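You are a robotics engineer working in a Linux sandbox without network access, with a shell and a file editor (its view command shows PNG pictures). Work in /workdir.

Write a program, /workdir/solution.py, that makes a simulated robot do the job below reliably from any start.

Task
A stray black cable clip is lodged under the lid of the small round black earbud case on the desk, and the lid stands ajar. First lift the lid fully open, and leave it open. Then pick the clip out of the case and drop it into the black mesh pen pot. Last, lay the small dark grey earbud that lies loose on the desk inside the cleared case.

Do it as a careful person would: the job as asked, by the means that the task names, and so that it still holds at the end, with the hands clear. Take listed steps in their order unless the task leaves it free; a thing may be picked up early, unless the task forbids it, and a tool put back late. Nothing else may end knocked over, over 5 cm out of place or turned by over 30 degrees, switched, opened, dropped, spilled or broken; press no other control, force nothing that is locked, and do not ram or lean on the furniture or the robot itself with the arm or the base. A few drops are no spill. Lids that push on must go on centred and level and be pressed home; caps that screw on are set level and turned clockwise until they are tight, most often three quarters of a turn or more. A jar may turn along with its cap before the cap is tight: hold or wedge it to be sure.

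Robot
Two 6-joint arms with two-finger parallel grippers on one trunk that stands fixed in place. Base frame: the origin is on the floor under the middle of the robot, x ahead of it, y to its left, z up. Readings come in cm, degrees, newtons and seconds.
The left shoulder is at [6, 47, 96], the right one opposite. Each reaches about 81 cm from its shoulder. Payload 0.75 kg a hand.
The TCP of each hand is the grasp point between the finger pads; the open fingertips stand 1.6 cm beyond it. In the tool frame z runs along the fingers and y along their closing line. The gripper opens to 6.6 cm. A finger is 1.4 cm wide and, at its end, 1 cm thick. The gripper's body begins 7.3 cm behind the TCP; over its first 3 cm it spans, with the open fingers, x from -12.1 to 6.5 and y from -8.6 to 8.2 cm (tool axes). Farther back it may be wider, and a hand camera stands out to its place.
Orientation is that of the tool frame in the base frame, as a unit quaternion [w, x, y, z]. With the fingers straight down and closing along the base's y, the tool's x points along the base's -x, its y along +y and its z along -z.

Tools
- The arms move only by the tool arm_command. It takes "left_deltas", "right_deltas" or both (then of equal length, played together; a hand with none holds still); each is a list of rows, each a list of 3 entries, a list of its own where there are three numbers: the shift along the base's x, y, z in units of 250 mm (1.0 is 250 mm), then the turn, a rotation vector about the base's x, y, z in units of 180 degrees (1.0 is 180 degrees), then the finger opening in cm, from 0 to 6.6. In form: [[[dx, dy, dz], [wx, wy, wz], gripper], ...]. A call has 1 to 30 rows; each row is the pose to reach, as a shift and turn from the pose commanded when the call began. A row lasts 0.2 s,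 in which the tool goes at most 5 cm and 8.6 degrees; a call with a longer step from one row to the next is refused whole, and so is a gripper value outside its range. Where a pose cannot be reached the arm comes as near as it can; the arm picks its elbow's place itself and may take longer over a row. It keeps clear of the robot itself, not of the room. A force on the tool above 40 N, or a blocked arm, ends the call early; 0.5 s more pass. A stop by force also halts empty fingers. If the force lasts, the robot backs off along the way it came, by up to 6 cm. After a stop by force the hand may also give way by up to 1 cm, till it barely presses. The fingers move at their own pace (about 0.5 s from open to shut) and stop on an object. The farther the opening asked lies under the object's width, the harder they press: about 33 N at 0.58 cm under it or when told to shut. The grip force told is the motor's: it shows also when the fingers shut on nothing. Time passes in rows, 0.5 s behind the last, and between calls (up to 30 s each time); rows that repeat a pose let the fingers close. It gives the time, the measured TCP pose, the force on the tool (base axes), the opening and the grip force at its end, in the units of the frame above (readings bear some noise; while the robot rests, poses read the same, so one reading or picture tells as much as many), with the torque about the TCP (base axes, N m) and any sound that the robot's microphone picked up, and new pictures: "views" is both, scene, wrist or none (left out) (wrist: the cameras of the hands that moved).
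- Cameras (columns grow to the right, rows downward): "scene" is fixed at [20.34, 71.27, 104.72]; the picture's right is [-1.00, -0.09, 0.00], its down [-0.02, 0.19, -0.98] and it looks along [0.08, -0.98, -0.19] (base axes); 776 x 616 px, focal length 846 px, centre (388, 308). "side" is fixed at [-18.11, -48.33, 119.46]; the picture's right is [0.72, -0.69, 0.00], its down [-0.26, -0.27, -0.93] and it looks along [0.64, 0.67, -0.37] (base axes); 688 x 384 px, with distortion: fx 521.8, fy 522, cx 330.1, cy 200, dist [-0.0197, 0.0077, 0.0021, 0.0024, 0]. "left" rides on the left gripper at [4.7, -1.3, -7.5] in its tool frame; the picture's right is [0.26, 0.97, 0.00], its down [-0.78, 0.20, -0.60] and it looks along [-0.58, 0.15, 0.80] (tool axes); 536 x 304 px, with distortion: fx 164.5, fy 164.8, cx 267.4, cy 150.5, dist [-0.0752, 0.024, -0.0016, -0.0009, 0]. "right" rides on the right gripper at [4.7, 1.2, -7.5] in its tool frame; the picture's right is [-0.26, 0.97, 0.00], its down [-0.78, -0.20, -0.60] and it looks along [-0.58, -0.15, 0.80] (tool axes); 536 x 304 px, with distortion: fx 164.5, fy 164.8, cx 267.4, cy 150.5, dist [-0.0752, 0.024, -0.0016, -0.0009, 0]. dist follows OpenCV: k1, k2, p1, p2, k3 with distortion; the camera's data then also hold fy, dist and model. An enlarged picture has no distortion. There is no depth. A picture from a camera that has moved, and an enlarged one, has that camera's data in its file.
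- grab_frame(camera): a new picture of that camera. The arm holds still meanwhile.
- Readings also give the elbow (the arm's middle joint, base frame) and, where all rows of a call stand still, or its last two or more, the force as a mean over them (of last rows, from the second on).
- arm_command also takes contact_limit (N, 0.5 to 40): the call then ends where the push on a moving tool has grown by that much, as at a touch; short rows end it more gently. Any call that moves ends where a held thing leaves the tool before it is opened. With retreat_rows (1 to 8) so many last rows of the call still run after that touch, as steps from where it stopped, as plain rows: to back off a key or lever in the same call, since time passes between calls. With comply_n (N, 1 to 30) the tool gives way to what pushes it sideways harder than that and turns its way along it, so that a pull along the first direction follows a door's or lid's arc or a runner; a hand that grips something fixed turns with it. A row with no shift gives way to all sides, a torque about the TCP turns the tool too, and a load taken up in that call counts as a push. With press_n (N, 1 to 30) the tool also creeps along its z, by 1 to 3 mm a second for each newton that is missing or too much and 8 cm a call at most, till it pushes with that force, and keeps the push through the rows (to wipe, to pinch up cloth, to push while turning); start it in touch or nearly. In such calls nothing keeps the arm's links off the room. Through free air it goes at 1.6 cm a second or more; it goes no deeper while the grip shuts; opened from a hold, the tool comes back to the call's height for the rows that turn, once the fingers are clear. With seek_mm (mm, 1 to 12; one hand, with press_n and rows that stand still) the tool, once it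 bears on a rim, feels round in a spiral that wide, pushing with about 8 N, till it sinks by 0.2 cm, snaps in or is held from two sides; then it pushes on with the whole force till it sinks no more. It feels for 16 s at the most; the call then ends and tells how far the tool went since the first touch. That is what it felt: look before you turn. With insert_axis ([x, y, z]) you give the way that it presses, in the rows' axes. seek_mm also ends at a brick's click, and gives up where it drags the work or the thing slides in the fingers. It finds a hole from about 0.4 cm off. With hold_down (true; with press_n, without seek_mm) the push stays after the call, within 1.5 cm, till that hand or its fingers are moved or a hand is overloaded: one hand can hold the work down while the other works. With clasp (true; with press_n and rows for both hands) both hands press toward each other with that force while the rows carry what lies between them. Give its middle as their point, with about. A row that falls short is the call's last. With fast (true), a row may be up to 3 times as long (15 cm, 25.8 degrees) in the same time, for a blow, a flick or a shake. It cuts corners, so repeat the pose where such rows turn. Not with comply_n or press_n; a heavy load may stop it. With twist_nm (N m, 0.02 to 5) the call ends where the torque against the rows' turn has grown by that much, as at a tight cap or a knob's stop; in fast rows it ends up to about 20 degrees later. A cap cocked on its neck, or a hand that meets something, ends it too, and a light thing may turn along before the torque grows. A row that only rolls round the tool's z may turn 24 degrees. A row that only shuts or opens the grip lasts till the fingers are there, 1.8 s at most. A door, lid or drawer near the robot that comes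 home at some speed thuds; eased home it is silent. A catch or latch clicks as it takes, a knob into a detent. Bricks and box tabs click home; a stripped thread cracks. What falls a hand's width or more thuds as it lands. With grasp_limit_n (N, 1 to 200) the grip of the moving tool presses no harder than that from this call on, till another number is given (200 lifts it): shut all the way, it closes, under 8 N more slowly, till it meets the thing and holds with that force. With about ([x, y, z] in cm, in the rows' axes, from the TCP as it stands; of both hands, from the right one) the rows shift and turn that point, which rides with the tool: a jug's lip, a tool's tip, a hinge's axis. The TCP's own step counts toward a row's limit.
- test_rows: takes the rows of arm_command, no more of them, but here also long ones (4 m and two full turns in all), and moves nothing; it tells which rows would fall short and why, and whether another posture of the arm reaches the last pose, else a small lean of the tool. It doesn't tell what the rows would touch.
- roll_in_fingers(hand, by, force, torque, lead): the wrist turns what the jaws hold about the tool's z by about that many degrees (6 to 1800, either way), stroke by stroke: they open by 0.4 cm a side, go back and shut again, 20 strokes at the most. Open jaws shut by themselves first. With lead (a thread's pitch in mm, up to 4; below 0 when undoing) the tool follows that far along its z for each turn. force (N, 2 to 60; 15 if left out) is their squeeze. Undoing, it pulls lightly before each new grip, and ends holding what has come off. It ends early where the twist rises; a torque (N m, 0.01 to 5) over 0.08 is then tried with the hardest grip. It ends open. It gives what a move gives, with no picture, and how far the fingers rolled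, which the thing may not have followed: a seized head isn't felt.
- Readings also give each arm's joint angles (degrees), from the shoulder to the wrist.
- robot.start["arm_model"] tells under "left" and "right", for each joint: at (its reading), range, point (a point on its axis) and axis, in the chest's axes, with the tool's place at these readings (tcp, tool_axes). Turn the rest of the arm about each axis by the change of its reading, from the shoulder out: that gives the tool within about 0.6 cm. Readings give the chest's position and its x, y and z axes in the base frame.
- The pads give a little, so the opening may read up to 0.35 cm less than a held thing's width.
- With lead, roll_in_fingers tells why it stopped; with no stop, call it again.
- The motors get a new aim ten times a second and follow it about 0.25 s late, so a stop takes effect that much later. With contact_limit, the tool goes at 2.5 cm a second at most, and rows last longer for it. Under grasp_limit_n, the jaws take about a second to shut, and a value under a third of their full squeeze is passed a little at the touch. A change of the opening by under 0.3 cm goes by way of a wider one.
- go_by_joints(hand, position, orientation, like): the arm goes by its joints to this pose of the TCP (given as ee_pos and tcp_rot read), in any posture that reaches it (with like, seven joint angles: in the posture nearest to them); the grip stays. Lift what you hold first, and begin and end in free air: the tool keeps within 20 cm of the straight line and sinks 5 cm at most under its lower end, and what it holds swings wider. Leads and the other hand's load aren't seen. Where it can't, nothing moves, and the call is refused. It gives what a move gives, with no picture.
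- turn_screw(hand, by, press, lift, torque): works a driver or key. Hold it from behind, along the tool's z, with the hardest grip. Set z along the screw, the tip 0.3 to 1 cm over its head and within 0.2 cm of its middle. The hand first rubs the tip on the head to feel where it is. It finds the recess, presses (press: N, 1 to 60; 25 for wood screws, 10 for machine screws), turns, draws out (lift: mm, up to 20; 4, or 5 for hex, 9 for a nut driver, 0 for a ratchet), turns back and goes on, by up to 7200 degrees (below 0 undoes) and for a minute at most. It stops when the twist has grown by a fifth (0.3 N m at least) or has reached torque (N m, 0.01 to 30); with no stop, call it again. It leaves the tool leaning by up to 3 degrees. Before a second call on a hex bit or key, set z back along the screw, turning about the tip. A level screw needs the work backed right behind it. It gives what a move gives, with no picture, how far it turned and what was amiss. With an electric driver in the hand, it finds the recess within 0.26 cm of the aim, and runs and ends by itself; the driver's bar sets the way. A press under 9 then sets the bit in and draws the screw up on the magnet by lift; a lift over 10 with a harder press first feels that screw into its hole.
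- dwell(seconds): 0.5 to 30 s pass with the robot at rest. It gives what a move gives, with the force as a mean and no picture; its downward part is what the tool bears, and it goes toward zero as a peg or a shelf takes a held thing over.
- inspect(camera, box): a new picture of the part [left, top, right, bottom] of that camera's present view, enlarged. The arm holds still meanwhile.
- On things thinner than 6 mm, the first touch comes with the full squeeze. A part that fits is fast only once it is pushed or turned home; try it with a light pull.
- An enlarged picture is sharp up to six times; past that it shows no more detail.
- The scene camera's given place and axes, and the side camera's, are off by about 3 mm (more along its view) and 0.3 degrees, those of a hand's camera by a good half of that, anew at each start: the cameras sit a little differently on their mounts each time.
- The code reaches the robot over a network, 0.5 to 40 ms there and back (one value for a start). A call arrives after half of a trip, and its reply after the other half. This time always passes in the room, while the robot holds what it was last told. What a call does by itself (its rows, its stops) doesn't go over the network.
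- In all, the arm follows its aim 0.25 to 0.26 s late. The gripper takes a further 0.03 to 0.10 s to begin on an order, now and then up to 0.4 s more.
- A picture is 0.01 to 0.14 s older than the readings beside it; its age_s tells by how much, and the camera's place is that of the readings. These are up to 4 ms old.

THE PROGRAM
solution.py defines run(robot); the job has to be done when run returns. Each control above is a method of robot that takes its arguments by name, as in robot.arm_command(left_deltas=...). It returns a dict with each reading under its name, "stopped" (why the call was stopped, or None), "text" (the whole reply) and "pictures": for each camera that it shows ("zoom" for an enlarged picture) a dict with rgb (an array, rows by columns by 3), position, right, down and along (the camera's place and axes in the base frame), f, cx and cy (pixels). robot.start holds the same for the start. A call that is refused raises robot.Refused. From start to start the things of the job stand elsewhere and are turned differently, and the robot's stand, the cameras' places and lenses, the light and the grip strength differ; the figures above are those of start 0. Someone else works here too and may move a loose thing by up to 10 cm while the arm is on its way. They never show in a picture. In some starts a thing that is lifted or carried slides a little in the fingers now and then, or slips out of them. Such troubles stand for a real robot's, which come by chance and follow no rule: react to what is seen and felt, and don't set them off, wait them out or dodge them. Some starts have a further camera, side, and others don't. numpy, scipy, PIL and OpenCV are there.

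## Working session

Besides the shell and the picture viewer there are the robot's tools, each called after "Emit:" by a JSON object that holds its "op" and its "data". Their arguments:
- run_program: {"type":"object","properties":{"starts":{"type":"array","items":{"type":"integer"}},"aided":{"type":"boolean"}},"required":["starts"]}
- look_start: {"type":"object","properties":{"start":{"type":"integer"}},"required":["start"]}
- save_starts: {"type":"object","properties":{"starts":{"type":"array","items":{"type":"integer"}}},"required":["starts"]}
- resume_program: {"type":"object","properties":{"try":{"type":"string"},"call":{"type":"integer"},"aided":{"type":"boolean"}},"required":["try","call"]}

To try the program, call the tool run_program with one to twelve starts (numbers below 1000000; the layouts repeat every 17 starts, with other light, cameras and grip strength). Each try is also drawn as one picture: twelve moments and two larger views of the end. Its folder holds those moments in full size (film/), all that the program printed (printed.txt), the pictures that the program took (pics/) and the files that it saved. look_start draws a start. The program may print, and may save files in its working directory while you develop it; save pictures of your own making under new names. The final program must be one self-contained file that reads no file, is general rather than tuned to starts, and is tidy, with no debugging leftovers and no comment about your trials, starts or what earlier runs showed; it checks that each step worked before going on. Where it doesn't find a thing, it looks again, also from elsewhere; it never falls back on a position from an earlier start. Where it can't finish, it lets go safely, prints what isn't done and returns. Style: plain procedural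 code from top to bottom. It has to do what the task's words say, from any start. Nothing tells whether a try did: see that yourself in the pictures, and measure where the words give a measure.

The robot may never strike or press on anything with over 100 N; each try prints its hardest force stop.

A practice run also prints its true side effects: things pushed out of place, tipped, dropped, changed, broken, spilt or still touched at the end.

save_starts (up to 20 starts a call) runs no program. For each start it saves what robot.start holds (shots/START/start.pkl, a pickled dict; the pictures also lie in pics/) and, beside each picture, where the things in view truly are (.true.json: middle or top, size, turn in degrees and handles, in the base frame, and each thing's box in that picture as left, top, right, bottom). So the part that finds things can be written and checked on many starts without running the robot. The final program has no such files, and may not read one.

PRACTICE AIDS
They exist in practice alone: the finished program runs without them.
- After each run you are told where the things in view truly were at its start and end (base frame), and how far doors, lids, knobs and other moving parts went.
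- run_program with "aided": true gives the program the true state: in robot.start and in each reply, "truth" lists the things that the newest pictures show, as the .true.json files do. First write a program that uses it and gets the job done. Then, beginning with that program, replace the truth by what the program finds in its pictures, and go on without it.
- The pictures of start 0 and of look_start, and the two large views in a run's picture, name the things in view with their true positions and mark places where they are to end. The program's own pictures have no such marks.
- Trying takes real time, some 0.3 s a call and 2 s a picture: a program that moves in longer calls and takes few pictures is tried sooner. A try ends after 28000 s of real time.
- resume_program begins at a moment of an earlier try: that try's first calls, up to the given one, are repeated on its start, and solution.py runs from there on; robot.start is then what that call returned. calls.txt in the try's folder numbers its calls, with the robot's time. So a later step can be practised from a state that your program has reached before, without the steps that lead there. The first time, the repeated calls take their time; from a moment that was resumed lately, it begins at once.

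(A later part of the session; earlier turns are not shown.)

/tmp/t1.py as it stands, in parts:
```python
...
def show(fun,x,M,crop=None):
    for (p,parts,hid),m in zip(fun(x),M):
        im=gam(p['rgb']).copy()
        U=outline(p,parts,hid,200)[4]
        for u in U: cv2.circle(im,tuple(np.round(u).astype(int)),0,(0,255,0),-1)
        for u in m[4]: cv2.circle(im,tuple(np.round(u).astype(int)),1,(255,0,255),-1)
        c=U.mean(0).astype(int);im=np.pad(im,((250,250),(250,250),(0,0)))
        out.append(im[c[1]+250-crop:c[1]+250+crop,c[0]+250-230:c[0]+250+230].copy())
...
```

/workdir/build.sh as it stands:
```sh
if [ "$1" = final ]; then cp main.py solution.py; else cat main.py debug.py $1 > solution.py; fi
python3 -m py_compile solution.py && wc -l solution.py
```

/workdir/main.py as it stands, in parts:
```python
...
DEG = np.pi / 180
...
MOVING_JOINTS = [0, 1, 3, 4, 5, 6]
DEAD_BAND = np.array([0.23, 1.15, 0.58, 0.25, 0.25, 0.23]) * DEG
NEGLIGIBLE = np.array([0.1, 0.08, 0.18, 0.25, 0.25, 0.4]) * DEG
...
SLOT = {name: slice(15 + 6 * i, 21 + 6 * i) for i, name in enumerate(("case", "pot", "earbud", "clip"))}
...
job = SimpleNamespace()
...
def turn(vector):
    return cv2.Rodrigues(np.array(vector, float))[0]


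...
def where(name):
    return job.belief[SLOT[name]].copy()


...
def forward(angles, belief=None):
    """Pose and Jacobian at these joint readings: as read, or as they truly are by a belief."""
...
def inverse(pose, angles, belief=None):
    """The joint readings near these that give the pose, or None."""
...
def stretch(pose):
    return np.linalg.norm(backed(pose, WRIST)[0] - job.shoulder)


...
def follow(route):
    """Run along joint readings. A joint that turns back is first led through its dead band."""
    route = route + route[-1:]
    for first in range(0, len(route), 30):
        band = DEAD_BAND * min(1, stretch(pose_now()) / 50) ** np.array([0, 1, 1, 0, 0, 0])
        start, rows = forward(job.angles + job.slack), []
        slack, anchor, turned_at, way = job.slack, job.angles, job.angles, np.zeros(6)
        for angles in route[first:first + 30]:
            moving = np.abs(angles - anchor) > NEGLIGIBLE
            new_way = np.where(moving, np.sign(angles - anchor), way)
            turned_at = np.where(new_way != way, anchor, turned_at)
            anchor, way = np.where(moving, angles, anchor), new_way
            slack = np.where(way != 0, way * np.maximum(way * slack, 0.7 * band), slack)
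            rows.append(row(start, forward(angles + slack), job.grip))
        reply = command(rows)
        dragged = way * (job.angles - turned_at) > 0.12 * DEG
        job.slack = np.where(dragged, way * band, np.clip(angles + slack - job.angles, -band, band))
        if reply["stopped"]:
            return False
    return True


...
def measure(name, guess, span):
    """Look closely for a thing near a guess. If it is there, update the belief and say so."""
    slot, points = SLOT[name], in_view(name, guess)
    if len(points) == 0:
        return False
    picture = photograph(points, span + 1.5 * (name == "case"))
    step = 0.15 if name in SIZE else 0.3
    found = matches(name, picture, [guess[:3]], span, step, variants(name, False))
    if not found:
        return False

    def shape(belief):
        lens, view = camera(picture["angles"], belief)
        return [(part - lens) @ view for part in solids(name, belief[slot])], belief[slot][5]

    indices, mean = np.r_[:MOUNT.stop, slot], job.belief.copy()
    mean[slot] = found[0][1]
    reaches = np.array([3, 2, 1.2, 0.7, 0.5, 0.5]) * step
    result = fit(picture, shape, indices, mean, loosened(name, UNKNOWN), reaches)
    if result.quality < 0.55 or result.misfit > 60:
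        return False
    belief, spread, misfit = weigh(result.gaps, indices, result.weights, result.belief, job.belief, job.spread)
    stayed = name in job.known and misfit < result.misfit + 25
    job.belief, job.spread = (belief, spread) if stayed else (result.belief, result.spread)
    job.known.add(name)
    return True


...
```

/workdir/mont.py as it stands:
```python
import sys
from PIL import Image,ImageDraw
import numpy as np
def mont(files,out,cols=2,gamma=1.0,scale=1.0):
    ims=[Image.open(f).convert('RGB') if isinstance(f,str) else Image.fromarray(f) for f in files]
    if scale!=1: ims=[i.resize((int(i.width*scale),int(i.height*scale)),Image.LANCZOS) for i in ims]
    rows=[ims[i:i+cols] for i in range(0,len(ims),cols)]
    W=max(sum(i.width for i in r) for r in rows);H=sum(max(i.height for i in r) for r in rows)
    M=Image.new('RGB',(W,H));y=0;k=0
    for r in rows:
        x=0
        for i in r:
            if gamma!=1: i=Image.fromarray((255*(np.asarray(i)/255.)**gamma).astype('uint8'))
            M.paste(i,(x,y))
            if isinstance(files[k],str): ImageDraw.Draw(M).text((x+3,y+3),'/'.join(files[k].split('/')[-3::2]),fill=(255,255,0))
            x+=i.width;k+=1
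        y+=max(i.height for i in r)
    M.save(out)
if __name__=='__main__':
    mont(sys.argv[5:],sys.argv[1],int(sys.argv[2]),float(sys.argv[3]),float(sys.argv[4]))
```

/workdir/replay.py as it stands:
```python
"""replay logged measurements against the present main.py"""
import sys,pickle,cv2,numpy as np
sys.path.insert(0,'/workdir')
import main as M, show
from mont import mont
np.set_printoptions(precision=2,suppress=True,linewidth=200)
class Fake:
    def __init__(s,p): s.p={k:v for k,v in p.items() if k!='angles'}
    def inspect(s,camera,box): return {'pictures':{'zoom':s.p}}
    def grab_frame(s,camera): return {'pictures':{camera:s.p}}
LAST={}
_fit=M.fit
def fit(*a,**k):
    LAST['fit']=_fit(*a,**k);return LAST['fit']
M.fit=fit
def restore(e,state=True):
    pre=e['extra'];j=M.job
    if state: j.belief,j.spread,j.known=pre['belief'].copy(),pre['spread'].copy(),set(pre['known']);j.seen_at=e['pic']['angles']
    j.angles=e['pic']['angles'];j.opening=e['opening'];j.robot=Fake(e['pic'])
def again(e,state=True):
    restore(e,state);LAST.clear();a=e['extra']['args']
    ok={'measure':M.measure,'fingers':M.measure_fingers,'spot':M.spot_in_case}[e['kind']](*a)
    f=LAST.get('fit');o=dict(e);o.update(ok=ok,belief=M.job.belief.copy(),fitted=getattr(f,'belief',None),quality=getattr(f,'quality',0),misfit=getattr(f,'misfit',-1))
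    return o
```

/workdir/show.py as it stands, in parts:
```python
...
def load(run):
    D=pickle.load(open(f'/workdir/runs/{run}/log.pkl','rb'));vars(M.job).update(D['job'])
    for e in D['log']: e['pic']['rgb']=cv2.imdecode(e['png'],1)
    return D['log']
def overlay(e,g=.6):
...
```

View /tmp/a.png

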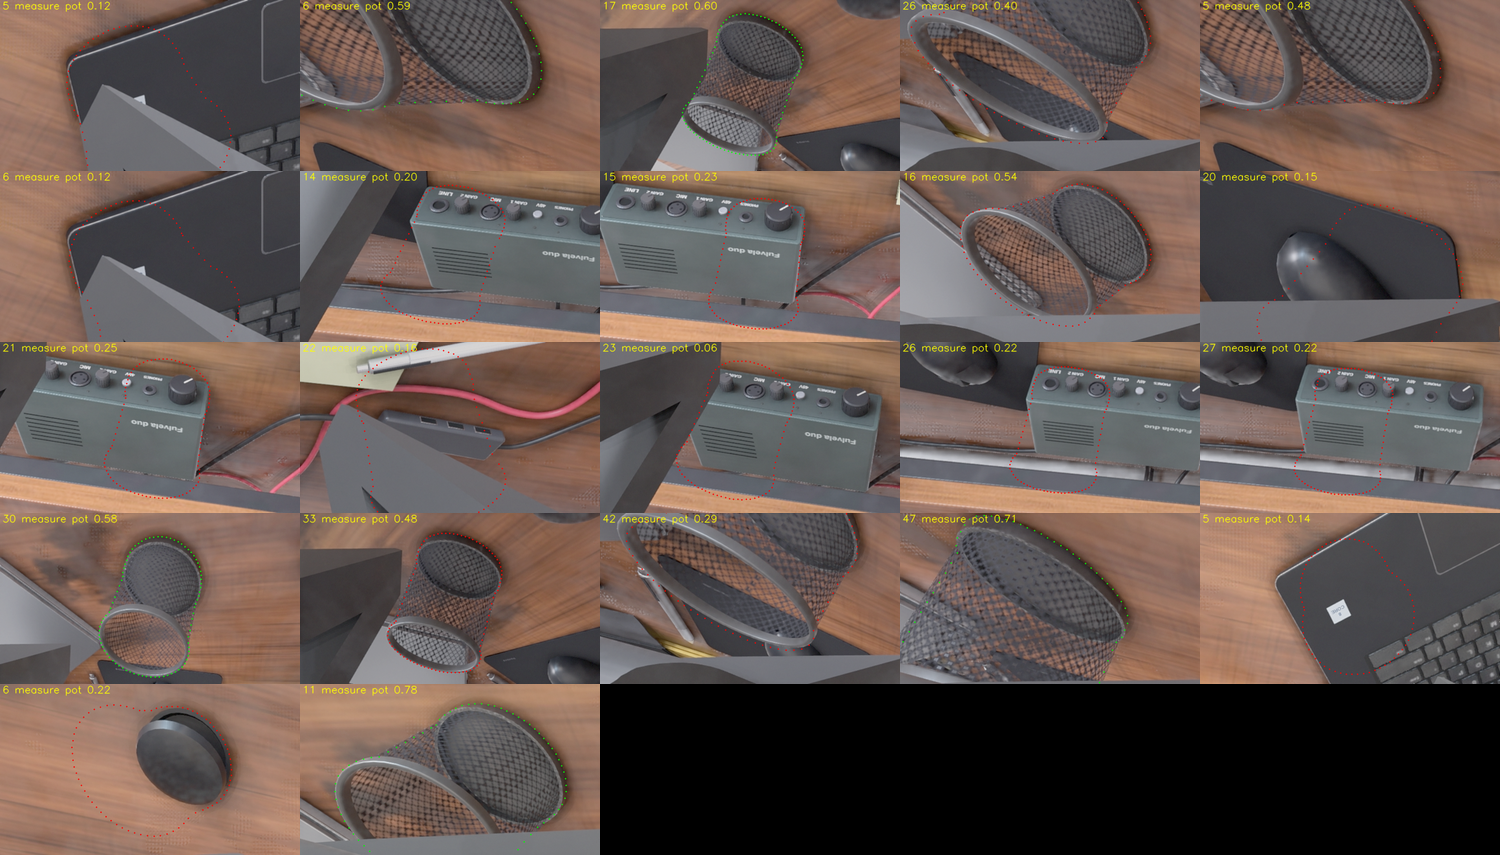

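```bash
cd /workdir; sed -i 's/    if result.quality < 0.55 or result.misfit > 60:/    if result.quality < (0.38 if name == "pot" else 0.6) or result.misfit > 60:/' main.py; sh build.sh
```

```text
1003 solution.py
```

Emit:
{"op": "run_program", "data": {"starts": [5], "aided": true}}

```text
start 5: the program ran to its end; ended at 162 s after 97 calls; force stops 0; side effects: none; picture: runs/011_start5/film.png
truly, at the start (base frame, cm): earbud case lid middle [45.7, 20.3, 78.8], turned to 24.8 degrees (shut 0.0, open 100.0); cable clip middle [45.0, 20.3, 76.4], turned -90.0 degrees; pen pot middle [41.7, -11.3, 80.2], turned 36.0 degrees; left earbud middle [42.1, 5.1, 75.6], turned -49.0 degrees; earbud case well top [45.0, 20.3, 76.1], turned -100.0 degrees; earbud case middle [45.0, 20.3, 75.9], turned -90.0 degrees; bench side speaker power button middle [62.2, -27.1, 96.8], slid to -0.0 (shut 0.0, open 0.2); laptop second ctrl key middle [52.8, 46.9, 76.6], slid to -0.0 (shut 0.0, open 0.1); laptop fn key middle [50.6, 49.4, 76.6], slid to -0.0 (shut 0.0, open 0.1); laptop second alt key middle [48.7, 51.5, 76.6], slid to -0.0 (shut 0.0, open 0.1); laptop second shift key middle [53.7, 48.7, 76.6], slid to -0.0 (shut 0.0, open 0.1); laptop slash key middle [51.4, 51.3, 76.6], slid to -0.0 (shut 0.0, open 0.1); red video plug middle [59.6, 42.2, 76.0], turned 42.0 degrees; laptop full stop key middle [50.1, 52.7, 76.6], slid to -0.0 (shut 0.0, open 0.1); laptop enter key middle [55.4, 49.6, 76.6], slid to -0.0 (shut 0.0, open 0.1); laptop quote key middle [53.4, 51.9, 76.6], slid to -0.0 (shut 0.0, open 0.1)
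truly, at the end (base frame, cm): earbud case lid middle [49.3, 20.2, 79.8], turned to 100.0 degrees (shut 0.0, open 100.0); cable clip middle [43.3, -10.8, 76.0], turned 62.0 degrees; pen pot middle [41.7, -11.3, 80.2], turned 36.0 degrees; left earbud middle [44.5, 20.6, 76.4], turned -91.0 degrees; earbud case well top [44.5, 20.3, 76.1], turned -101.0 degrees; earbud case middle [44.5, 20.3, 75.9], turned -91.0 degrees; clear pen middle [62.7, 29.8, 76.3], turned -68.0 degrees; sticky note pad middle [64.6, 21.8, 75.7], turned -87.0 degrees; clear pen button middle [65.6, 22.6, 76.8], slid to -0.0 (shut 0.0, open 0.4); volume knob middle [69.6, 7.7, 77.8], turned to 0.0 degrees (shut 0.0, open 270.0); jack adapter middle [73.9, 17.7, 91.9], turned -40.0 degrees; usb adapter middle [73.7, 10.4, 91.8], turned -98.0 degrees; usb hub middle [72.0, 31.1, 75.9], turned -93.0 degrees; mic gain knob middle [69.5, 0.7, 78.0], turned to 0.0 degrees (shut 0.0, open 270.0); bench side speaker level knob middle [56.1, -41.2, 97.0], turned to 135.0 degrees (shut 0.0, open 270.0); red video lead middle [77.9, 24.4, 80.2]
truly, parts that move: earbud case lid turns from 0 (shut) to 100 (open) degrees: 24.8 at the start, 24.8 to 100 on the way, 100 at the end; bench side speaker power button slides from 0 (shut) to 2 (open) mm: -0 at the start, -0 to -0 on the way, -0 at the end; laptop second ctrl key slides from 0 (shut) to 1 (open) mm: -0 at the start, -0 to -0 on the way, -0 at the end; laptop fn key slides from 0 (shut) to 1 (open) mm: -0 at the start, -0 to -0 on the way, -0 at the end; laptop second alt key slides from 0 (shut) to 1 (open) mm: -0 at the start, -0 to -0 on the way, -0 at the end; laptop second shift key slides from 0 (shut) to 1 (open) mm: -0 at the start,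 -0 to -0 on the way, -0 at the end; laptop slash key slides from 0 (shut) to 1 (open) mm: -0 at the start, -0 to -0 on the way, -0 at the end; laptop full stop key slides from 0 (shut) to 1 (open) mm: -0 at the start, -0 to -0 on the way, -0 at the end
```

```bash
cd /workdir; sed -n '/== open_lid/,$p' runs/011_start5/log.txt | sed 's/ off \[.*//' | cut -c1-190
```

```text
[ 26   40.2] == open_lid
[ 26   40.2] == push_lid
[ 26   40.2] choose ('cost 0.0 gap 1.85', (0, 0.0, 0.9424777960769379))
[ 27   43.1] grip 0 -> 0.01 17.6
[ 28   45.4] travel True to [40.25 20.21 82.07] miss [-0.13  0.05 -0.18] rot 0.6 F [2.4, -0.7, 5.5] open 0.01 stretch 31.3 q [ 56.  22. 130. -98.  43. 146.]
[ 29   45.4] measure case OK score 0.96 q 0.87 misfit 16/18 [45.2  20.19 75.3  -0.6  25.13 -0.03] err [ 0.2  -0.11] yaw 0.0 lid 24.8
[ 30   47.3] move True to [40.17 20.24 78.57] miss [-0.05  0.16  0.15] rot 0.2 F [-4.2, 8.3, 6.7] open 0.01 stretch 31.5
[ 31   48.9] move True to [40.17 20.24 77.57] miss [ 0.03 -0.1   0.03] rot 0.1 F [-5.4, 6.9, 6.6] open 0.01 stretch 32.0
[ 32   50.8] move True to [42.77 20.22 77.57] miss [-0.1  -0.03 -0.22] rot 0.4 F [-7.2, 6.1, 6.4] open 0.01 stretch 33.3
[ 33   54.4]    TRUTH moved cable clip [45.0, 20.3, 76.4] -> [45.3, 20.2, 76.4] yaw -90.0 -90.0 tilt 0
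[ 33   54.4]    TRUTH moved earbud case [45.0, 20.3, 75.9] -> [45.3, 20.2, 75.9] yaw -90.0 -90.0 tilt 0
[ 34   56.1]    TRUTH moved cable clip [45.3, 20.2, 76.4] -> [45.5, 20.2, 76.6] yaw -90.0 -91.0 tilt 5
[ 34   56.1]    TRUTH moved earbud case [45.3, 20.2, 75.9] -> [45.5, 20.2, 76.1] yaw -90.0 -91.0 tilt 5
[ 35   58.5] move True to [46.69 20.13 84.33] miss [ 0.03  0.09 -0.17] rot 0.6 F [9.4, -7.3, -8.7] open 0.01 stretch 35.3
[ 36   60.0] grip 6.6 -> 6.61 0.0
[ 36   60.0] -- push_lid -> None
[ 36   60.0] == check_case
[ 38   67.6] travel True to [43.52 20.64 86.15] miss [-0.04  0.17 -0.01] rot 0.5 F [12.4, -9.7, -3.4] open 6.61 stretch 43.9 q [35. 20. 98. -2. 54. 24.]
[ 39   67.6] measure case OK score 0.66 q 0.99 misfit 5/11 [ 45.2   20.17  75.3   -0.72 100.02  -0.03] err [-0.3   0.07] yaw 0.0 lid 100.0
[ 39   67.6] -- check_case -> None
[ 39   67.6] -- open_lid -> None
[ 39   67.6] == remove_clip
[ 39   67.6] == locate clip
[ 40   69.3] grip 6.6 -> 6.61 0.0
[ 40   69.3] == check_case
[ 41   70.6] travel True to [43.52 20.62 86.15] miss [ 0.01 -0.03  0.23] rot 0.3 F [-11.4, 6.9, 1.6] open 6.61 stretch 43.9 q [35. 21. 97. -2. 53. 25.]
[ 42   70.6] measure case OK score 1.18 q 0.97 misfit 5/5 [ 45.2   20.15  75.3   -0.8  100.03  -0.03] err [-0.3   0.05] yaw 0.0 lid 100.0
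[ 42   70.6] -- check_case -> None
[ 43   70.6] spot clip True 0.69 [45.15 20.02 76.1 ] -1 err [-0.35 -0.08] yaw -90.0
[ 43   70.6] -- locate -> None
[ 43   70.6] == pick clip
[ 43   70.6] choose ('cost 0.5 gap 0.71', (np.float64(2.3499999999999943), [np.float64(4.691754765059573), 0.0, 0.0, np.float64(2.3499999999999943)]))
[ 44   73.2] grip 2.35 -> 2.32 0.1
[ 45   79.8] travel True to [45.15 20.02 83.18] miss [-0.26 -0.08 -0.08] rot 2.1 F [-5.8, 2.5, 2.9] open 2.32 stretch 48.7 q [ 33.  33.  83.   4.  66. -57.]
[ 46   79.8] measure case OK score 0.68 q 0.94 misfit 5/8 [ 45.21  20.11  75.3   -0.86 100.06  -0.02] err [-0.29  0.01] yaw 0.0 lid 100.0
[ 47   79.8] spot clip True 0.65 [45.13 19.95 76.1 ] -1 err [-0.37 -0.15] yaw -90.0
[ 48   82.4] move True to [45.13 19.95 79.68] miss [-0.26  0.04 -0.2 ] rot 0.2 F [-1.3, 1.4, 4.7] open 2.32 stretch 47.7
[ 49   82.4] measure case OK score 0.69 q 0.96 misfit 4/6 [ 45.21  20.08  75.3   -0.89 100.07  -0.02] err [-0.29 -0.02] yaw 0.0 lid 100.0
[ 50   82.4] spot clip True 0.64 [45.12 19.86 76.1 ] -1 err [-0.38 -0.24] yaw -90.0
[ 51   84.8] move True to [45.12 19.86 77.98] miss [ 0.21 -0.14  0.16] rot 0.6 F [-13.3, 8.2, 3.5] open 2.32 stretch 47.8
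[ 52   86.3] move True to [45.12 19.86 77.08] miss [-0.08  0.18 -0.01] rot 0.2 F [2.5, -3.1, 5.0] open 2.32 stretch 47.5
[ 53   87.5] move True to [45.12 19.86 76.53] miss [ 0.08 -0.12  0.18] rot 0.3 F [-9.0, 6.6, 4.0] open 2.32 stretch 47.7
[ 54   88.6] move True to [45.12 19.86 76.18] miss [-0.1   0.06 -0.14] rot 0.2 F [2.0, -1.8, 6.6] open 2.32 stretch 47.6
[ 55   90.3]    TRUTH moved earbud case [45.5, 20.2, 75.9] -> [44.8, 20.2, 75.9] yaw -91.0 -91.0 tilt 0
[ 55   90.3] grip 0 -> 1.03 13.0
[ 56   92.7]    TRUTH moved cable clip [45.3, 20.2, 76.4] -> [45.6, 20.2, 79.6] yaw -91.0 -90.0 tilt 1
[ 56   92.7] move True to [45.01 19.97 79.54] miss [ 0.31 -0.05 -0.35] rot 0.6 F [-1.1, 2.3, -8.7] open 1.03 stretch 48.3
[ 56   92.7] -- pick -> True
[ 56   92.7] == drop_in_pot
[ 57   99.3]    TRUTH moved cable clip [45.6, 20.2, 79.6] -> [36.0, -8.3, 94.1] yaw -90.0 -29.0 tilt 41
[ 58  100.3]    TRUTH moved cable clip [36.0, -8.3, 94.1] -> [35.6, -8.1, 92.6] yaw -29.0 -29.0 tilt 40
[ 58  100.3] travel True to [36.24 -8.09 92.76] miss [-0.16  0.01  0.  ] rot 0.5 F [1.6, -6.0, 4.1] open 1.03 stretch 53.2 q [ 68.  36.  67. -29.  49.  56.]
[ 59  100.3] measure pot no score 0.34 q 0.32 misfit 10/10 at [ 41.81 -11.31]
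[ 59  100.3] == search ['pot']
[ 61  100.3] measure pot OK score 0.36 q 0.39 misfit 17/16 [ 41.87 -11.17  75.3  -12.09   0.     0.01] err [0.17 0.13]
[ 61  100.3] -- search -> []
[ 61  100.3] choose ('cost 3.4 gap 0.73', (2.0300000000000002, (-45, 40, 0.5, 0)))
[ 62  104.4]    TRUTH moved cable clip [35.6, -8.1, 92.6] -> [38.8, -8.0, 87.1] yaw -29.0 -45.0 tilt 39
[ 62  104.4] travel True to [39.14 -8.44 89.2 ] miss [-0.04  0.27 -2.1 ] rot 1.6 F [1.4, -4.9, 5.6] open 1.03 stretch 52.0 q [ 61.  40.  71. -17.  34.  31.]
[ 63  104.4] measure pot OK score 0.37 q 0.42 misfit 11/17 [ 41.86 -11.18  75.3   -6.87   0.     0.01] err [0.16 0.12]
[ 64  106.5]    TRUTH moved cable clip [38.8, -8.0, 87.1] -> [40.7, -10.1, 86.6] yaw -45.0 -45.0 tilt 40
[ 64  106.5] move True to [ 40.95 -10.27  86.13] miss [0.01 0.07 0.01] rot 0.4 F [-10.1, 16.3, 2.1] open 1.03 stretch 54.2
[ 65  108.3]    TRUTH moved cable clip [40.7, -10.1, 86.6] -> [41.6, -11.1, 85.1] yaw -45.0 -44.0 tilt 41
[ 65  108.3] move True to [ 41.86 -11.18  84.6 ] miss [-0.02 -0.06  0.07] rot 0.4 F [-12.7, 20.4, 0.1] open 1.03 stretch 55.1
[ 66  109.6]    TRUTH moved cable clip [41.6, -11.1, 85.1] -> [43.3, -10.8, 76.0] yaw -44.0 62.0 tilt 180
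[ 66  109.6] grip 2.03 -> 2.04 0.2
[ 67  111.8] move True to [38.22 -7.55 90.73] miss [ 0.05 -0.04 -0.4 ] rot 0.6 F [10.5, -18.8, -2.5] open 2.04 stretch 51.4
[ 68  111.8] measure pot OK score 0.11 q 0.59 misfit 10/27 [ 41.87 -11.21  75.3   -5.87   0.     0.02] err [0.17 0.09]
[ 68  111.8] -- drop_in_pot -> True
[ 69  113.8] grip 6.6 -> 6.58 0.1
[ 69  113.8] == check_case
[ 70  119.8] travel True to [43.57 20.55 86.15] miss [-0.15 -0.11  0.95] rot 0.6 F [12.5, -11.3, -3.0] open 6.58 stretch 43.9 q [36. 19. 97. -2. 54. 25.]
[ 71  119.8] measure case OK score 1.17 q 0.98 misfit 6/7 [ 45.27  20.13  75.3   -0.6  100.15  -0.02] err [ 0.57 -0.17] yaw -1.0 lid 100.0
[ 71  119.8] -- check_case -> None
[ 72  119.8] spot clip False 0.03 [45.12 19.86 76.1 ] -1 err [ 1.82 30.66] yaw 62.0
[ 72  119.8] -- remove_clip -> None
[ 72  119.8] == stow_earbud
[ 72  119.8] == pick earbud
[ 72  119.8] choose ('cost 0.6 gap 4.77', (np.float64(3.029999999999994), [np.float64(6.987365373819109), 0.0, 0.0, np.float64(3.029999999999994)]))
[ 73  122.3] grip 3.03 -> 3.09 0.0
[ 74  127.5] travel True to [42.36  4.88 82.38] miss [ 0.28  0.03 -0.18] rot 2.2 F [-15.8, 19.6, 0.1] open 3.09 stretch 56.7 q [49. 50. 52.  1. 80. 91.]
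[ 75  127.5] measure earbud OK score 0.65 q 1.00 misfit 1/2 [ 42.36   4.92  75.3  130.64   0.    -0.  ] err [ 0.26 -0.18] yaw -49.0
[ 76  129.9] move True to [42.36  4.92 78.88] miss [-0.19  0.14 -0.02] rot 0.3 F [0.4, -1.3, 5.1] open 3.09 stretch 55.6
[ 77  129.9] measure earbud OK score 0.65 q 1.00 misfit 1/1 [ 42.36   4.92  75.3  130.72   0.    -0.  ] err [ 0.26 -0.18] yaw -49.0
[ 78  132.3] move True to [42.36  4.92 77.18] miss [ 0.01 -0.12 -0.01] rot 0.5 F [-12.9, 13.3, 4.0] open 3.09 stretch 55.6
[ 79  133.6] move True to [42.36  4.92 76.28] miss [ 0.06 -0.07  0.25] rot 0.4 F [-7.2, 6.9, 3.3] open 3.09 stretch 55.6
[ 80  135.0] move True to [42.36  4.92 75.73] miss [ 0.11 -0.01 -0.07] rot 0.2 F [-16.9, 17.3, 2.8] open 3.09 stretch 55.6
[ 81  135.9] move True to [42.36  4.92 75.38] miss [0.14 0.11 0.  ] rot 0.3 F [-14.4, 17.5, 2.8] open 3.09 stretch 55.6
[ 82  137.9] grip 0 -> 1.5 13.6
[ 83  140.2]    TRUTH moved left earbud [42.1, 5.1, 75.6] -> [42.0, 5.2, 78.7] yaw -49.0 -49.0 tilt 1
[ 83  140.2] move True to [42.42  4.96 78.83] miss [-0.12  0.14 -0.43] rot 0.9 F [-1.0, 1.9, -8.2] open 1.5 stretch 55.9
[ 83  140.2] -- pick -> True
[ 83  140.2] == lay
[ 83  140.2] choose ('cost 0.0 gap 1.00', (2.4, [0.0, 0.0, 0, 2.4]))
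[ 84  144.5]    TRUTH moved left earbud [42.0, 5.2, 78.7] -> [44.8, 20.3, 83.9] yaw -49.0 -90.0 tilt 3
[ 84  144.5] travel True to [45.26 20.16 83.23] miss [ 0.1  -0.13  0.42] rot 1.8 F [16.0, -11.5, -3.2] open 1.5 stretch 48.7 q [32. 32. 84.  5. 66. 34.]
[ 85  144.5] measure case OK score 0.61 q 0.89 misfit 1/3 [ 45.27  20.17  75.3   -0.68 100.13  -0.02] err [ 0.57 -0.13] yaw -1.0 lid 100.0
[ 86  147.2]    TRUTH moved left earbud [44.8, 20.3, 83.9] -> [44.6, 20.4, 80.3] yaw -90.0 -91.0 tilt 1
[ 86  147.2] move True to [45.27 20.17 79.73] miss [-0.11  0.12  0.27] rot 0.7 F [4.1, -1.9, 5.7] open 1.5 stretch 47.7
[ 87  147.2] measure case OK score 0.57 q 0.88 misfit 4/24 [ 45.28  20.18  75.3   -0.72 100.08  -0.02] err [ 0.58 -0.12] yaw -1.0 lid 100.0
[ 88  149.9]    TRUTH moved left earbud [44.6, 20.4, 80.3] -> [44.8, 20.1, 78.3] yaw -91.0 -91.0 tilt 1
[ 88  149.9] move True to [45.28 20.18 78.03] miss [ 0.1  -0.13  0.12] rot 0.5 F [-10.8, 8.9, 4.6] open 1.5 stretch 47.8
[ 89  151.4]    TRUTH moved left earbud [44.8, 20.1, 78.3] -> [44.5, 20.4, 77.1] yaw -91.0 -91.0 tilt 1
[ 89  151.4] move True to [45.28 20.18 77.13] miss [-0.16  0.17 -0.2 ] rot 0.2 F [2.8, -2.3, 4.9] open 1.5 stretch 47.4
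[ 90  152.6]    TRUTH moved left earbud [44.5, 20.4, 77.1] -> [44.9, 20.2, 76.9] yaw -91.0 -91.0 tilt 1
[ 90  152.6] move True to [45.28 20.18 76.58] miss [ 0.23 -0.07  0.15] rot 0.4 F [-13.0, 8.3, 4.2] open 1.5 stretch 47.8
[ 91  153.7]    TRUTH moved left earbud [44.9, 20.2, 76.9] -> [44.7, 20.5, 76.5] yaw -91.0 -91.0 tilt 1
[ 91  153.7] move True to [45.28 20.18 76.23] miss [0.08 0.24 0.04] rot 0.1 F [4.9, -1.4, 7.0] open 1.5 stretch 47.6
[ 92  155.1] grip 2.4 -> 2.4 0.0
[ 93  157.4]    TRUTH moved left earbud [44.8, 20.5, 76.4] -> [44.5, 20.6, 76.4] yaw -91.0 -91.0 tilt 0
[ 93  157.4]    TRUTH moved earbud case [44.7, 20.1, 75.9] -> [44.5, 20.3, 75.9] yaw -91.0 -91.0 tilt 0
[ 93  157.4] move True to [45.37 20.39 79.73] miss [-0.23 -0.2  -0.23] rot 0.4 F [-0.9, 2.0, -8.3] open 2.4 stretch 47.8
[ 93  157.4] -- lay -> None
[ 93  157.4] == locate earbud
[ 94  158.8] grip 6.6 -> 6.59 0.0
[ 94  158.8] == check_case
[ 95  161.4] travel True to [43.6  20.63 86.15] miss [ 0.06 -0.04  0.03] rot 0.4 F [14.4, -9.6, -2.2] open 6.59 stretch 44.1 q [35. 21. 97. -2. 54. 24.]
[ 96  161.4] measure case OK score 1.13 q 0.99 misfit 7/14 [ 45.27  20.17  75.3   -0.72 100.08  -0.02] err [ 0.77 -0.13] yaw -1.0 lid 100.0
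[ 96  161.4] -- check_case -> None
[ 97  161.4] spot earbud True 0.58 [45.09 20.52 76.1 ] -88 err [ 0.59 -0.08] yaw -91.0
[ 97  161.4] -- locate -> None
[ 97  161.4] -- stow_earbud -> None
[ 97  161.4] real time 272 cpu 21
```

```bash
cd /workdir; cat > /tmp/x.py <<'E'
import sys;sys.path.insert(0,'.')
from replay import *
import pickle
D=pickle.load(open('runs/011_start5/log.pkl','rb'));vars(M.job).update(D['job'])
S=D['servo']
q=S[0][0][0];p,R,_=M.forward(q);p=p-M.TIP*R[:,2]
for k,(pre,rows,ang,op,st,F) in enumerate(S):
    r=rows[-1];p=p+np.array(r[0])*25;R=M.turn(np.array(r[1])*np.pi)@R
    qc=M.inverse((p+M.TIP*R[:,2],R),ang)
    nxt=S[k+1][0][1] if k+1<len(S) else np.zeros(6)
    # last movement direction
    print(k,len(rows),'dq',((ang-pre[0])/M.DEG).round(1),'true slack',((qc-ang)/M.DEG),'est',nxt/M.DEG,round(M.stretch(M.forward(ang)),0))
E
python3 < /tmp/x.py
```

```text
0 22 dq [ 31.   11.3  -3.8  -3.8 -14.5  17.6] true slack [ 0.05  0.75 -1.05  0.17  0.13 -0.18] est [ 0.23  1.12 -0.57 -0.25 -0.25  0.23] 50.0
1 25 dq [ -40.1  -24.1   41.7   36.6  -25.9 -100.8] true slack [ 0.46 -1.05  0.62 -0.68 -1.74  0.33] est [-0.23 -1.15  0.58  0.25 -0.25 -0.23] 35.0
2 17 dq [ 21.8  37.6 -38.7 -30.5  16.7  51.2] true slack [ 0.41  0.76 -1.63 -0.65  0.73  0.33] est [ 0.23  0.8  -0.4  -0.25  0.25  0.23] 49.0
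3 30 dq [ 24.3  -8.2  11.1 -33.    0.3 110.7] true slack [-0.26 -1.74  0.08  0.68 -0.27 -0.23] est [ 0.23 -1.13  0.57 -0.25 -0.25  0.23] 46.0
4 3 dq [-0.5 -1.9  2.   1.4 -1.6  0.6] true slack [-0.59 -1.55  0.03  0.95 -0.65 -0.25] est [-0.23 -1.05  0.53  0.25 -0.25  0.23] 45.0
5 15 dq [ -1.9  -9.4  32.3 -32.2 -32.8   9.4] true slack [-0.52 -0.64 -0.2   0.58 -0.53 -0.47] est [-0.23 -1.04  0.52 -0.25 -0.25  0.23] 32.0
6 3 dq [-0.  -0.1  0.1 -0.1 -0.1  0.2] true slack [-0.5  -0.59 -0.27  0.69 -0.44 -0.67] est [-0.23 -1.04  0.52 -0.25 -0.25  0.23] 32.0
7 9 dq [  0.4  12.6   2.1 -36.5   6.7  36. ] true slack [-0.21  0.55 -0.34  0.21 -0.41 -0.11] est [ 0.23  0.74  0.37 -0.25  0.25  0.23] 31.0
8 4 dq [ 0.5  5.9 -0.3 -5.5  2.3  9. ] true slack [-0.17  0.8  -1.37  0.45 -0.64 -0.44] est [ 0.23  0.72 -0.36 -0.25  0.25  0.23] 31.0
9 5 dq [ 0.1  2.3 -1.  -0.9  0.3  1.6] true slack [-0.27  0.71 -1.13  0.17 -0.72 -0.28] est [ 0.13  0.72 -0.37 -0.25  0.25  0.23] 32.0
10 7 dq [-3.8  1.4 -3.1 -2.1 -2.3 -2.2] true slack [-0.54  0.55 -1.18  0.43 -0.9  -0.76] est [-0.23  0.74 -0.37 -0.25 -0.25 -0.23] 33.0
11 15 dq [ -8.   -3.3  -9.    6.7  -6.9 -16.8] true slack [-0.36  0.49 -1.23  0.96 -0.67 -1.07] est [-0.23  0.77 -0.39  0.25 -0.25 -0.23] 37.0
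12 6 dq [-1.5  1.9 -2.6 -1.2 -0.9 -0.7] true slack [-0.35  0.49 -1.18  0.78 -0.76 -1.28] est [-0.23  0.85 -0.43 -0.25 -0.25 -0.23] 38.0
13 9 dq [ 4.2 -7.8  7.   5.4  2.  -2.9] true slack [ 0.23 -1.07 -0.59  1.43  0.12 -1.01] est [ 0.23 -0.88  0.44  0.25  0.25 -0.23] 35.0
14 3 dq [ 0.  -0.   0.1  0.2  0.1  0. ] true slack [ 0.19 -1.03 -0.65  1.22  0.01 -1.01] est [ 0.23 -0.88  0.44  0.25  0.25 -0.23] 35.0
15 30 dq [ -11.9   -2.2  -22.4   94.5   16.3 -108.7] true slack [-0.02 -0.95 -1.51 -0.04  0.94 -0.01] est [-0.23 -0.81 -0.41  0.25  0.25 -0.23] 44.0
16 2 dq [ 0.  -0.4  0.3 -0.8  0.2 -0.6] true slack [ 0.02 -0.99 -0.67 -0.22  0.49  0.13] est [-0.18 -1.01  0.51 -0.25 -0.2  -0.23] 44.0
17 3 dq [-0.  -0.1  0.1 -0.  -0.   0. ] true slack [ 0.04 -0.94 -0.73 -0.21  0.5   0.13] est [-0.18 -1.01  0.51 -0.25 -0.2  -0.23] 44.0
18 4 dq [-0.   0.9 -1.3 -0.  -0.6  0.1] true slack [-0.03  0.96 -1.43 -0.08  0.23  0.25] est [-0.23  1.   -0.5  -0.12 -0.25 -0.11] 44.0
19 3 dq [-0.1  0.  -0.1  0.1 -0.  -0.2] true slack [ 0.07  0.92 -1.28 -0.18  0.24  0.45] est [-0.23  1.   -0.5  -0.12 -0.25 -0.11] 44.0
20 30 dq [ -2.5  12.2 -14.4   6.   13.3 -80.9] true slack [ 0.31  0.33 -0.44 -1.03 -0.8   0.71] est [-0.23  1.01 -0.51  0.25  0.25 -0.23] 49.0
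21 7 dq [ 1.1  2.6  3.  -1.6 -6.6  1.3] true slack [ 0.52  0.36 -0.   -1.44 -0.94  1.08] est [ 0.23  1.12  0.56 -0.25 -0.25  0.23] 48.0
22 6 dq [ 0.1  2.  -0.8 -0.3 -1.7  0.2] true slack [ 0.4   0.4  -0.62 -1.15 -0.82  1.13] est [ 0.11  1.09 -0.55  0.08 -0.25  0.23] 49.0
23 5 dq [-0.3  0.7  1.1  0.5 -1.4 -0.2] true slack [ 0.32  0.64 -0.22 -1.23 -0.47  1.37] est [-0.23  1.1   0.55  0.25 -0.25  0.23] 48.0
24 3 dq [ 0.3  0.8 -0.7 -0.3 -0.3  0.6] true slack [ 0.59  0.79 -0.99 -1.11 -0.56  0.97] est [ 0.23  1.09 -0.55  0.25 -0.25 -0.17] 48.0
25 3 dq [-0.2  0.6  0.5  0.3 -0.7 -0.6] true slack [ 0.25  0.71 -0.25 -1.24 -0.42  1.18] est [-0.23  1.1   0.55  0.11 -0.25  0.03] 48.0
26 3 dq [-0.  -0.   0.  -0.1  0.1 -0. ] true slack [ 0.26  0.71 -0.26 -1.17 -0.54  1.18] est [-0.23  1.1   0.55  0.11 -0.25  0.03] 48.0
27 9 dq [-0.1 -2.5 -2.3 -0.1  5.4  0.1] true slack [ 0.38 -2.15  0.01 -1.03 -0.88  0.97] est [-0.11 -1.09 -0.55  0.21  0.25 -0.06] 49.0
28 30 dq [ 34.7  -0.9 -18.7 -33.3  -9.6 111. ] true slack [ 0.11  0.14 -1.55  0.31  0.64 -0.08] est [ 0.23 -1.11 -0.56 -0.25 -0.25  0.23] 54.0
29 2 dq [-0.3  0.   2.3  1.3 -2.3  0.3] true slack [-0.46  0.09 -0.34  0.66  0.02 -0.53] est [-0.23 -1.15  0.58  0.25 -0.25 -0.17] 54.0
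30 10 dq [ -6.6   3.3   4.6  12.4 -15.6 -24.8] true slack [-0.24  0.45 -0.99  0.41  0.84 -0.39] est [-0.23  1.15  0.58  0.25 -0.25 -0.23] 52.0
31 6 dq [-0.7  5.5 -8.4  1.   1.2 -1.5] true slack [-0.24  0.57 -1.93  0.4   0.74 -0.33] est [-0.23  1.15 -0.58  0.25  0.25 -0.23] 54.0
32 6 dq [-0.4  4.  -4.4  1.1 -0.2 -1.1] true slack [-0.2   0.63 -1.93 -0.02  0.91 -0.11] est [-0.23  1.15 -0.58  0.25  0.25 -0.23] 55.0
33 3 dq [-0.1 -0.   0.1  0.  -0.3 -0. ] true slack [-0.11  0.67 -1.98 -0.03  1.26 -0.11] est [-0.23  1.15 -0.58  0.25  0.25 -0.23] 55.0
34 8 dq [  1.8 -14.4  15.3  -2.9   0.7   3.4] true slack [ 0.15 -1.79 -0.83  0.27  0.97 -0.22] est [ 0.23 -1.15  0.58 -0.25  0.25  0.23] 52.0
35 3 dq [ 0.  -0.1  0.1 -0.2  0.   0.3] true slack [ 0.11 -1.71 -0.91  0.45  0.92 -0.52] est [ 0.23 -1.15  0.58 -0.25  0.25  0.23] 52.0
36 27 dq [-26.1 -15.1  23.3  16.1  18.8  -7.3] true slack [-0.21 -1.14 -0.56  0.21  0.65 -0.12] est [-0.23 -1.15  0.58  0.25  0.25 -0.23] 44.0
37 3 dq [-0.  -0.1  0.   0.1  0.2 -0.1] true slack [-0.19 -1.06 -0.59  0.12  0.4  -0.02] est [-0.23 -1.15  0.58  0.25  0.25 -0.23] 44.0
38 23 dq [ 12.7  31.1 -45.9   2.6  25.8  66.4] true slack [-0.15  0.01 -0.47  1.23 -0.32 -0.44] est [ 0.23  1.02 -0.51  0.25  0.25  0.23] 57.0
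39 7 dq [-0.6  0.4  6.1  1.6 -7.2 -0.9] true slack [-0.66  0.27 -0.09  1.46 -0.59 -0.93] est [-0.23  1.15  0.58  0.25 -0.25 -0.23] 56.0
40 7 dq [-0.2  1.7  0.1  0.5 -2.4 -0. ] true slack [-0.62  0.37 -1.26  1.18 -0.09 -0.86] est [-0.23  1.15 -0.58 -0.04 -0.25 -0.13] 56.0
41 4 dq [-0.   0.7 -0.  -0.1 -0.6  0. ] true slack [-0.56  0.62 -1.28  0.87  0.01 -0.78] est [-0.17  1.15 -0.58 -0.25 -0.25 -0.03] 56.0
42 4 dq [-0.   1.  -0.2 -0.1 -0.6 -0.1] true slack [-0.45  0.44 -1.08  0.77  0.11 -0.6 ] est [-0.06  1.15 -0.44 -0.25 -0.25  0.17] 56.0
43 2 dq [ 0.   0.3 -0.  -0.4 -0.1  0.3] true slack [-0.17  0.33 -0.86  1.08 -0.06 -0.71] est [ 0.22  1.15 -0.26  0.07 -0.25  0.07] 56.0
44 3 dq [ 0.1  0.1 -0.1 -0.   0.1 -0. ] true slack [-0.25  0.23 -0.76  1.09 -0.15 -0.71] est [ 0.22  1.15 -0.26  0.07 -0.25  0.07] 56.0
45 9 dq [ 0.  -2.4 -1.4  0.   4.7  0.2] true slack [-0.26 -2.13 -0.93  1.07 -0.16 -0.81] est [ 0.22 -1.15 -0.58  0.07  0.25 -0.13] 56.0
46 18 dq [-15.6 -20.5  27.9   2.2  -8.  -56.9] true slack [-0.27 -1.3  -0.79  0.43  0.7  -0.71] est [-0.23 -1.15  0.58  0.25 -0.25 -0.23] 49.0
47 8 dq [ 0.9  2.7  2.9 -1.9 -6.1  0.2] true slack [ 0.13  1.01 -1.03  0.09  0.65  0.24] est [ 0.23  1.12  0.56 -0.25 -0.25  0.23] 48.0
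48 8 dq [ 0.3  2.7 -0.6 -0.3 -1.8  1. ] true slack [-0.01  0.96 -1.6   0.32  0.51 -0.49] est [ 0.23  1.09 -0.55 -0.03 -0.25 -0.23] 48.0
49 5 dq [-0.1  0.9  1.1 -0.  -1.7 -0.5] true slack [-0.43  0.98 -1.21  0.56  0.92 -0.72] est [-0.19  1.1   0.55  0.21 -0.25 -0.23] 48.0
50 3 dq [-0.2  0.8 -1.1  0.6  0.  -0.8] true slack [-0.21  0.9  -1.62  0.18  0.63 -0.15] est [ 0.03  1.09 -0.55 -0.17 -0.25  0.23] 48.0
51 3 dq [-0.1  0.2  0.7 -0.4 -0.6  0.3] true slack [ 0.19  0.93 -0.7   0.21  0.5   0.11] est [ 0.23  1.1   0.55 -0.25 -0.25  0.23] 48.0
52 3 dq [ 0.   0.   0.1  0.  -0.2 -0. ] true slack [ 0.17  0.92 -0.77  0.2   0.71  0.11] est [ 0.23  1.1   0.55 -0.25 -0.25  0.23] 48.0
53 9 dq [ 0.4 -3.4 -0.9 -0.1  4.6  0.7] true slack [-0.22 -1.04 -1.91  0.28  1.1  -0.53] est [-0.16 -1.09 -0.55 -0.16  0.25 -0.23] 48.0
54 3 dq [ 0.  -0.1 -0.1  0.2 -0.  -0.1] true slack [-0.22 -0.96 -1.81  0.08  1.1  -0.43] est [-0.16 -1.09 -0.55 -0.16  0.25 -0.23] 48.0
55 10 dq [  2.  -14.3  11.3  -4.2  -6.2 -11.2] true slack [ 0.15 -1.12 -0.43 -0.11  0.19 -0.08] est [0. 0. 0. 0. 0. 0.] 44.0
```

```bash
cd /workdir; python3 - <<'E'
s=open('main.py').read()
def rep(a,b,n=1):
    global s
    assert s.count(a)==n,(a,s.count(a))
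    s=s.replace(a,b)
rep('''        slack, anchor, turned_at, way = job.slack, job.angles, job.angles, np.zeros(6)
''','''        slack, anchor, sure_from, way = job.slack, job.angles, job.angles, np.zeros(6)
''')
rep('''            turned_at = np.where(new_way != way, anchor, turned_at)
''','''            sure_from = np.where(new_way != way, anchor + (0.12 * new_way - 3 * way) * DEG, sure_from)
''')
rep('''        dragged = way * (job.angles - turned_at) > 0.12 * DEG
''','''        dragged = way * (job.angles - sure_from) > 0
''')
rep('[0.23, 1.15, 0.58, 0.25, 0.25, 0.23]','[0.2, 1.15, 0.5, 0.2, 0.2, 0.2]')
open('main.py','w').write(s)
E
python3 show.py 011_start5 "n>45"
```

```text
16
```

View /tmp/a.png

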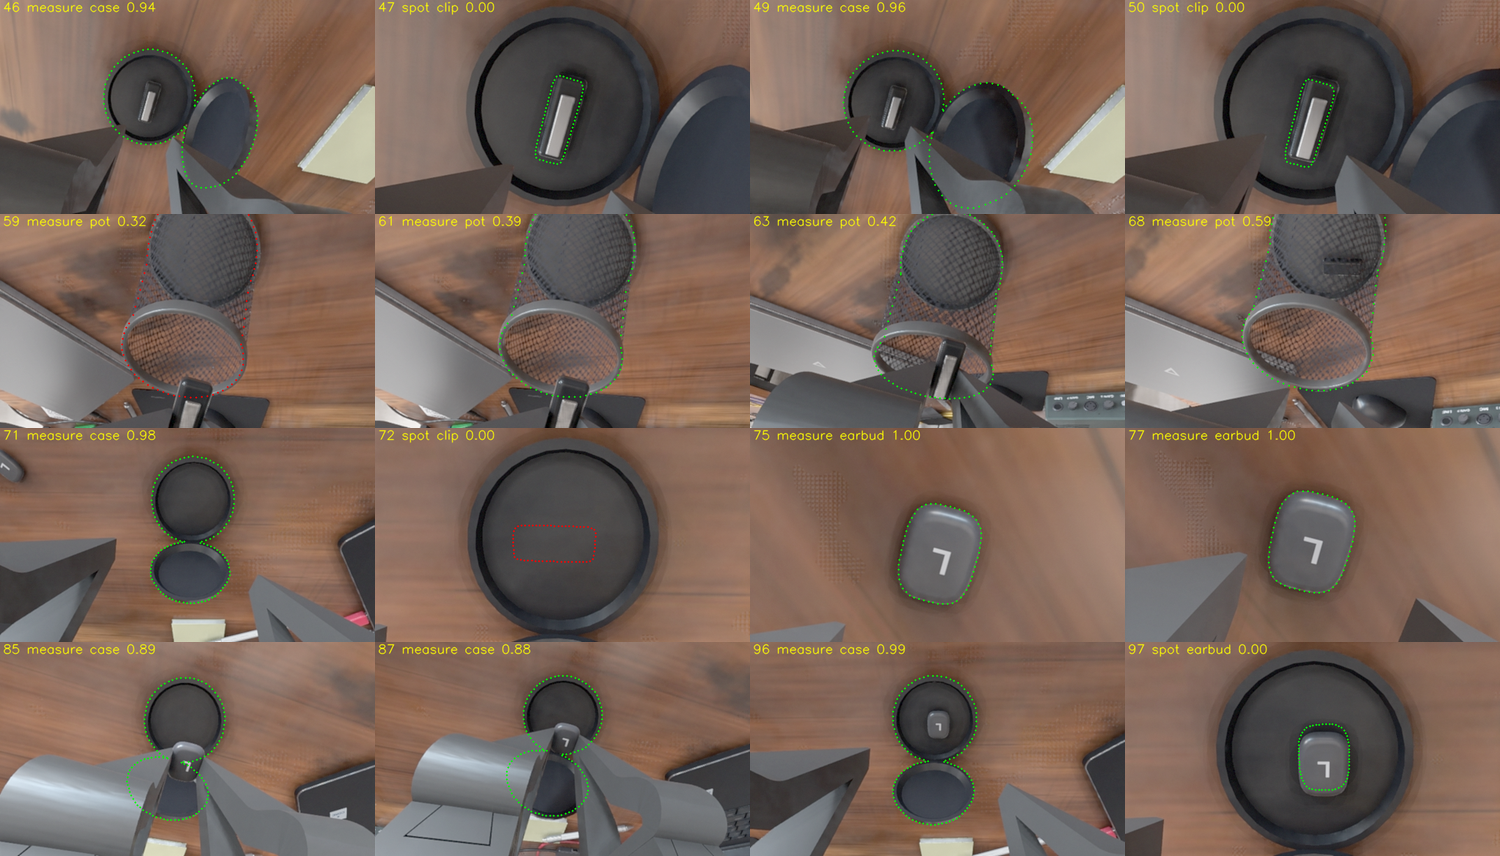

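```bash
cd /workdir; cat > /tmp/x.py <<'E'
import sys;sys.path.insert(0,'.')
from replay import *
P0=M.POT
ims=[]
for run in ('008_start0','009_start2','010_start2','010_start5','011_start5'):
    L=show.load(run)
    for e in L:
        if e['kind']=='measure' and e['name']=='pot':
            out=[]
            for P in (P0,[P0[0],P0[2]]):
                M.POT=P
                o=again(e);b=o['fitted']
                out.append(f"q {o['quality']:.2f} mis {o['misfit']:.0f} {b[M.SLOT['pot']][:2]-e['truth']['pen pot']['centre'][:2] if b is not None and 'pen pot' in e['truth'] else ''}")
            print(run,e['n'],*out,sep=' | ')
            if o['quality']>.3: ims.append(show.overlay(o))
mont(ims[:20],'/tmp/a.png',5,1,.56)
E
python3 < /tmp/x.py
```

```text
008_start0 | 5 | q 0.81 mis 12 [1.3 2.3] | q 0.86 mis 12 [1.39 1.94]
008_start0 | 13 | q 0.00 mis -1  | q 0.40 mis 6 [0.28 1.63]
008_start0 | 18 | q 0.00 mis -1  | q 0.00 mis -1 
008_start0 | 27 | q 0.72 mis 3 [0.86 1.18] | q 0.00 mis -1 
009_start2 | 5 | q 0.12 mis 11 [ 5.06 47.97] | q 0.15 mis 9 [ 4.7  49.83]
009_start2 | 6 | q 0.57 mis 8 [-3.78  0.38] | q 0.68 mis 10 [-3.46 -0.71]
009_start2 | 17 | q 0.60 mis 9 [-0.94 -0.05] | q 0.63 mis 16 [-0.8  -0.42]
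009_start2 | 26 | q 0.40 mis 10 [-0.58  0.01] | q 0.47 mis 20 [-0.88 -0.22]
010_start2 | 5 | q 0.48 mis 8 [-3.92  0.85] | q 0.75 mis 11 [-3.4  -0.52]
010_start2 | 6 | q 0.12 mis 9 [ 4.64 50.16] | q 0.19 mis 11 [ 4.55 49.88]
010_start2 | 14 | q 0.16 mis 10 [25.96  3.35] | q 0.05 mis 12 [26.65  2.74]
010_start2 | 15 | q 0.24 mis 19 [29.29 13.62] | q 0.11 mis 14 [28.7  14.28]
010_start2 | 16 | q 0.54 mis 14 [-3.55  0.68] | q 0.50 mis 15 [-2.45 -0.34]
010_start2 | 20 | q 0.15 mis 9 [15.76  0.67] | q 0.00 mis -1 
010_start2 | 21 | q 0.25 mis 11 [26.3  16.42] | q 0.12 mis 10 [26.98 16.21]
010_start2 | 22 | q 0.16 mis 3 [24.78 38.36] | q 0.17 mis 15 [22.77 37.2 ]
010_start2 | 23 | q 0.06 mis 5 [25.39  7.66] | q 0.04 mis 5 [25.39  7.66]
010_start2 | 26 | q 0.22 mis 9 [27.55  2.9 ] | q 0.13 mis 13 [26.92  2.92]
010_start2 | 27 | q 0.22 mis 9 [27.77  4.33] | q 0.11 mis 11 [26.74  4.85]
010_start2 | 30 | q 0.58 mis 14 [-0.97 -0.18] | q 0.60 mis 15 [-1. -0.]
010_start2 | 33 | q 0.45 mis 27 [-0.93 -0.68] | q 0.62 mis 13 [-0.84 -0.94]
010_start2 | 42 | q 0.25 mis 9 [ 0.43 -0.69] | q 0.47 mis 22 [-0.8  -0.35]
010_start2 | 47 | q 0.71 mis 9 [-0.12 -0.34] | q 0.00 mis -1 
010_start5 | 5 | q 0.14 mis 6 [ 4.66 51.08] | q 0.14 mis 6 [ 4.66 51.08]
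010_start5 | 6 | q 0.22 mis 2 [ 3.23 29.28] | q 0.00 mis -1 
010_start5 | 11 | q 0.78 mis 13 [0.18 0.55] | q 0.69 mis 17 [-0.    0.89]
011_start5 | 5 | q 0.29 mis 9 [ 4.13 27.01] | q 0.45 mis 19 [ 5.6  24.06]
011_start5 | 6 | q 0.08 mis 8 [ 4.58 50.56] | q 0.08 mis 8 [ 4.58 50.56]
011_start5 | 11 | q 0.76 mis 14 [0.26 0.52] | q 0.75 mis 15 [0.11 0.83]
011_start5 | 59 | q 0.54 mis 14 [-0.09  0.38] | q 0.68 mis 19 [-0.15  0.41]
011_start5 | 61 | q 0.43 mis 14 [0.26 0.3 ] | q 0.68 mis 16 [-0.27  0.4 ]
011_start5 | 63 | q 0.43 mis 11 [ 0.41 -0.05] | q 0.62 mis 13 [0.01 0.09]
011_start5 | 68 | q 0.59 mis 9 [-0.41  0.43] | q 0.51 mis 19 [-0.38  0.43]
```

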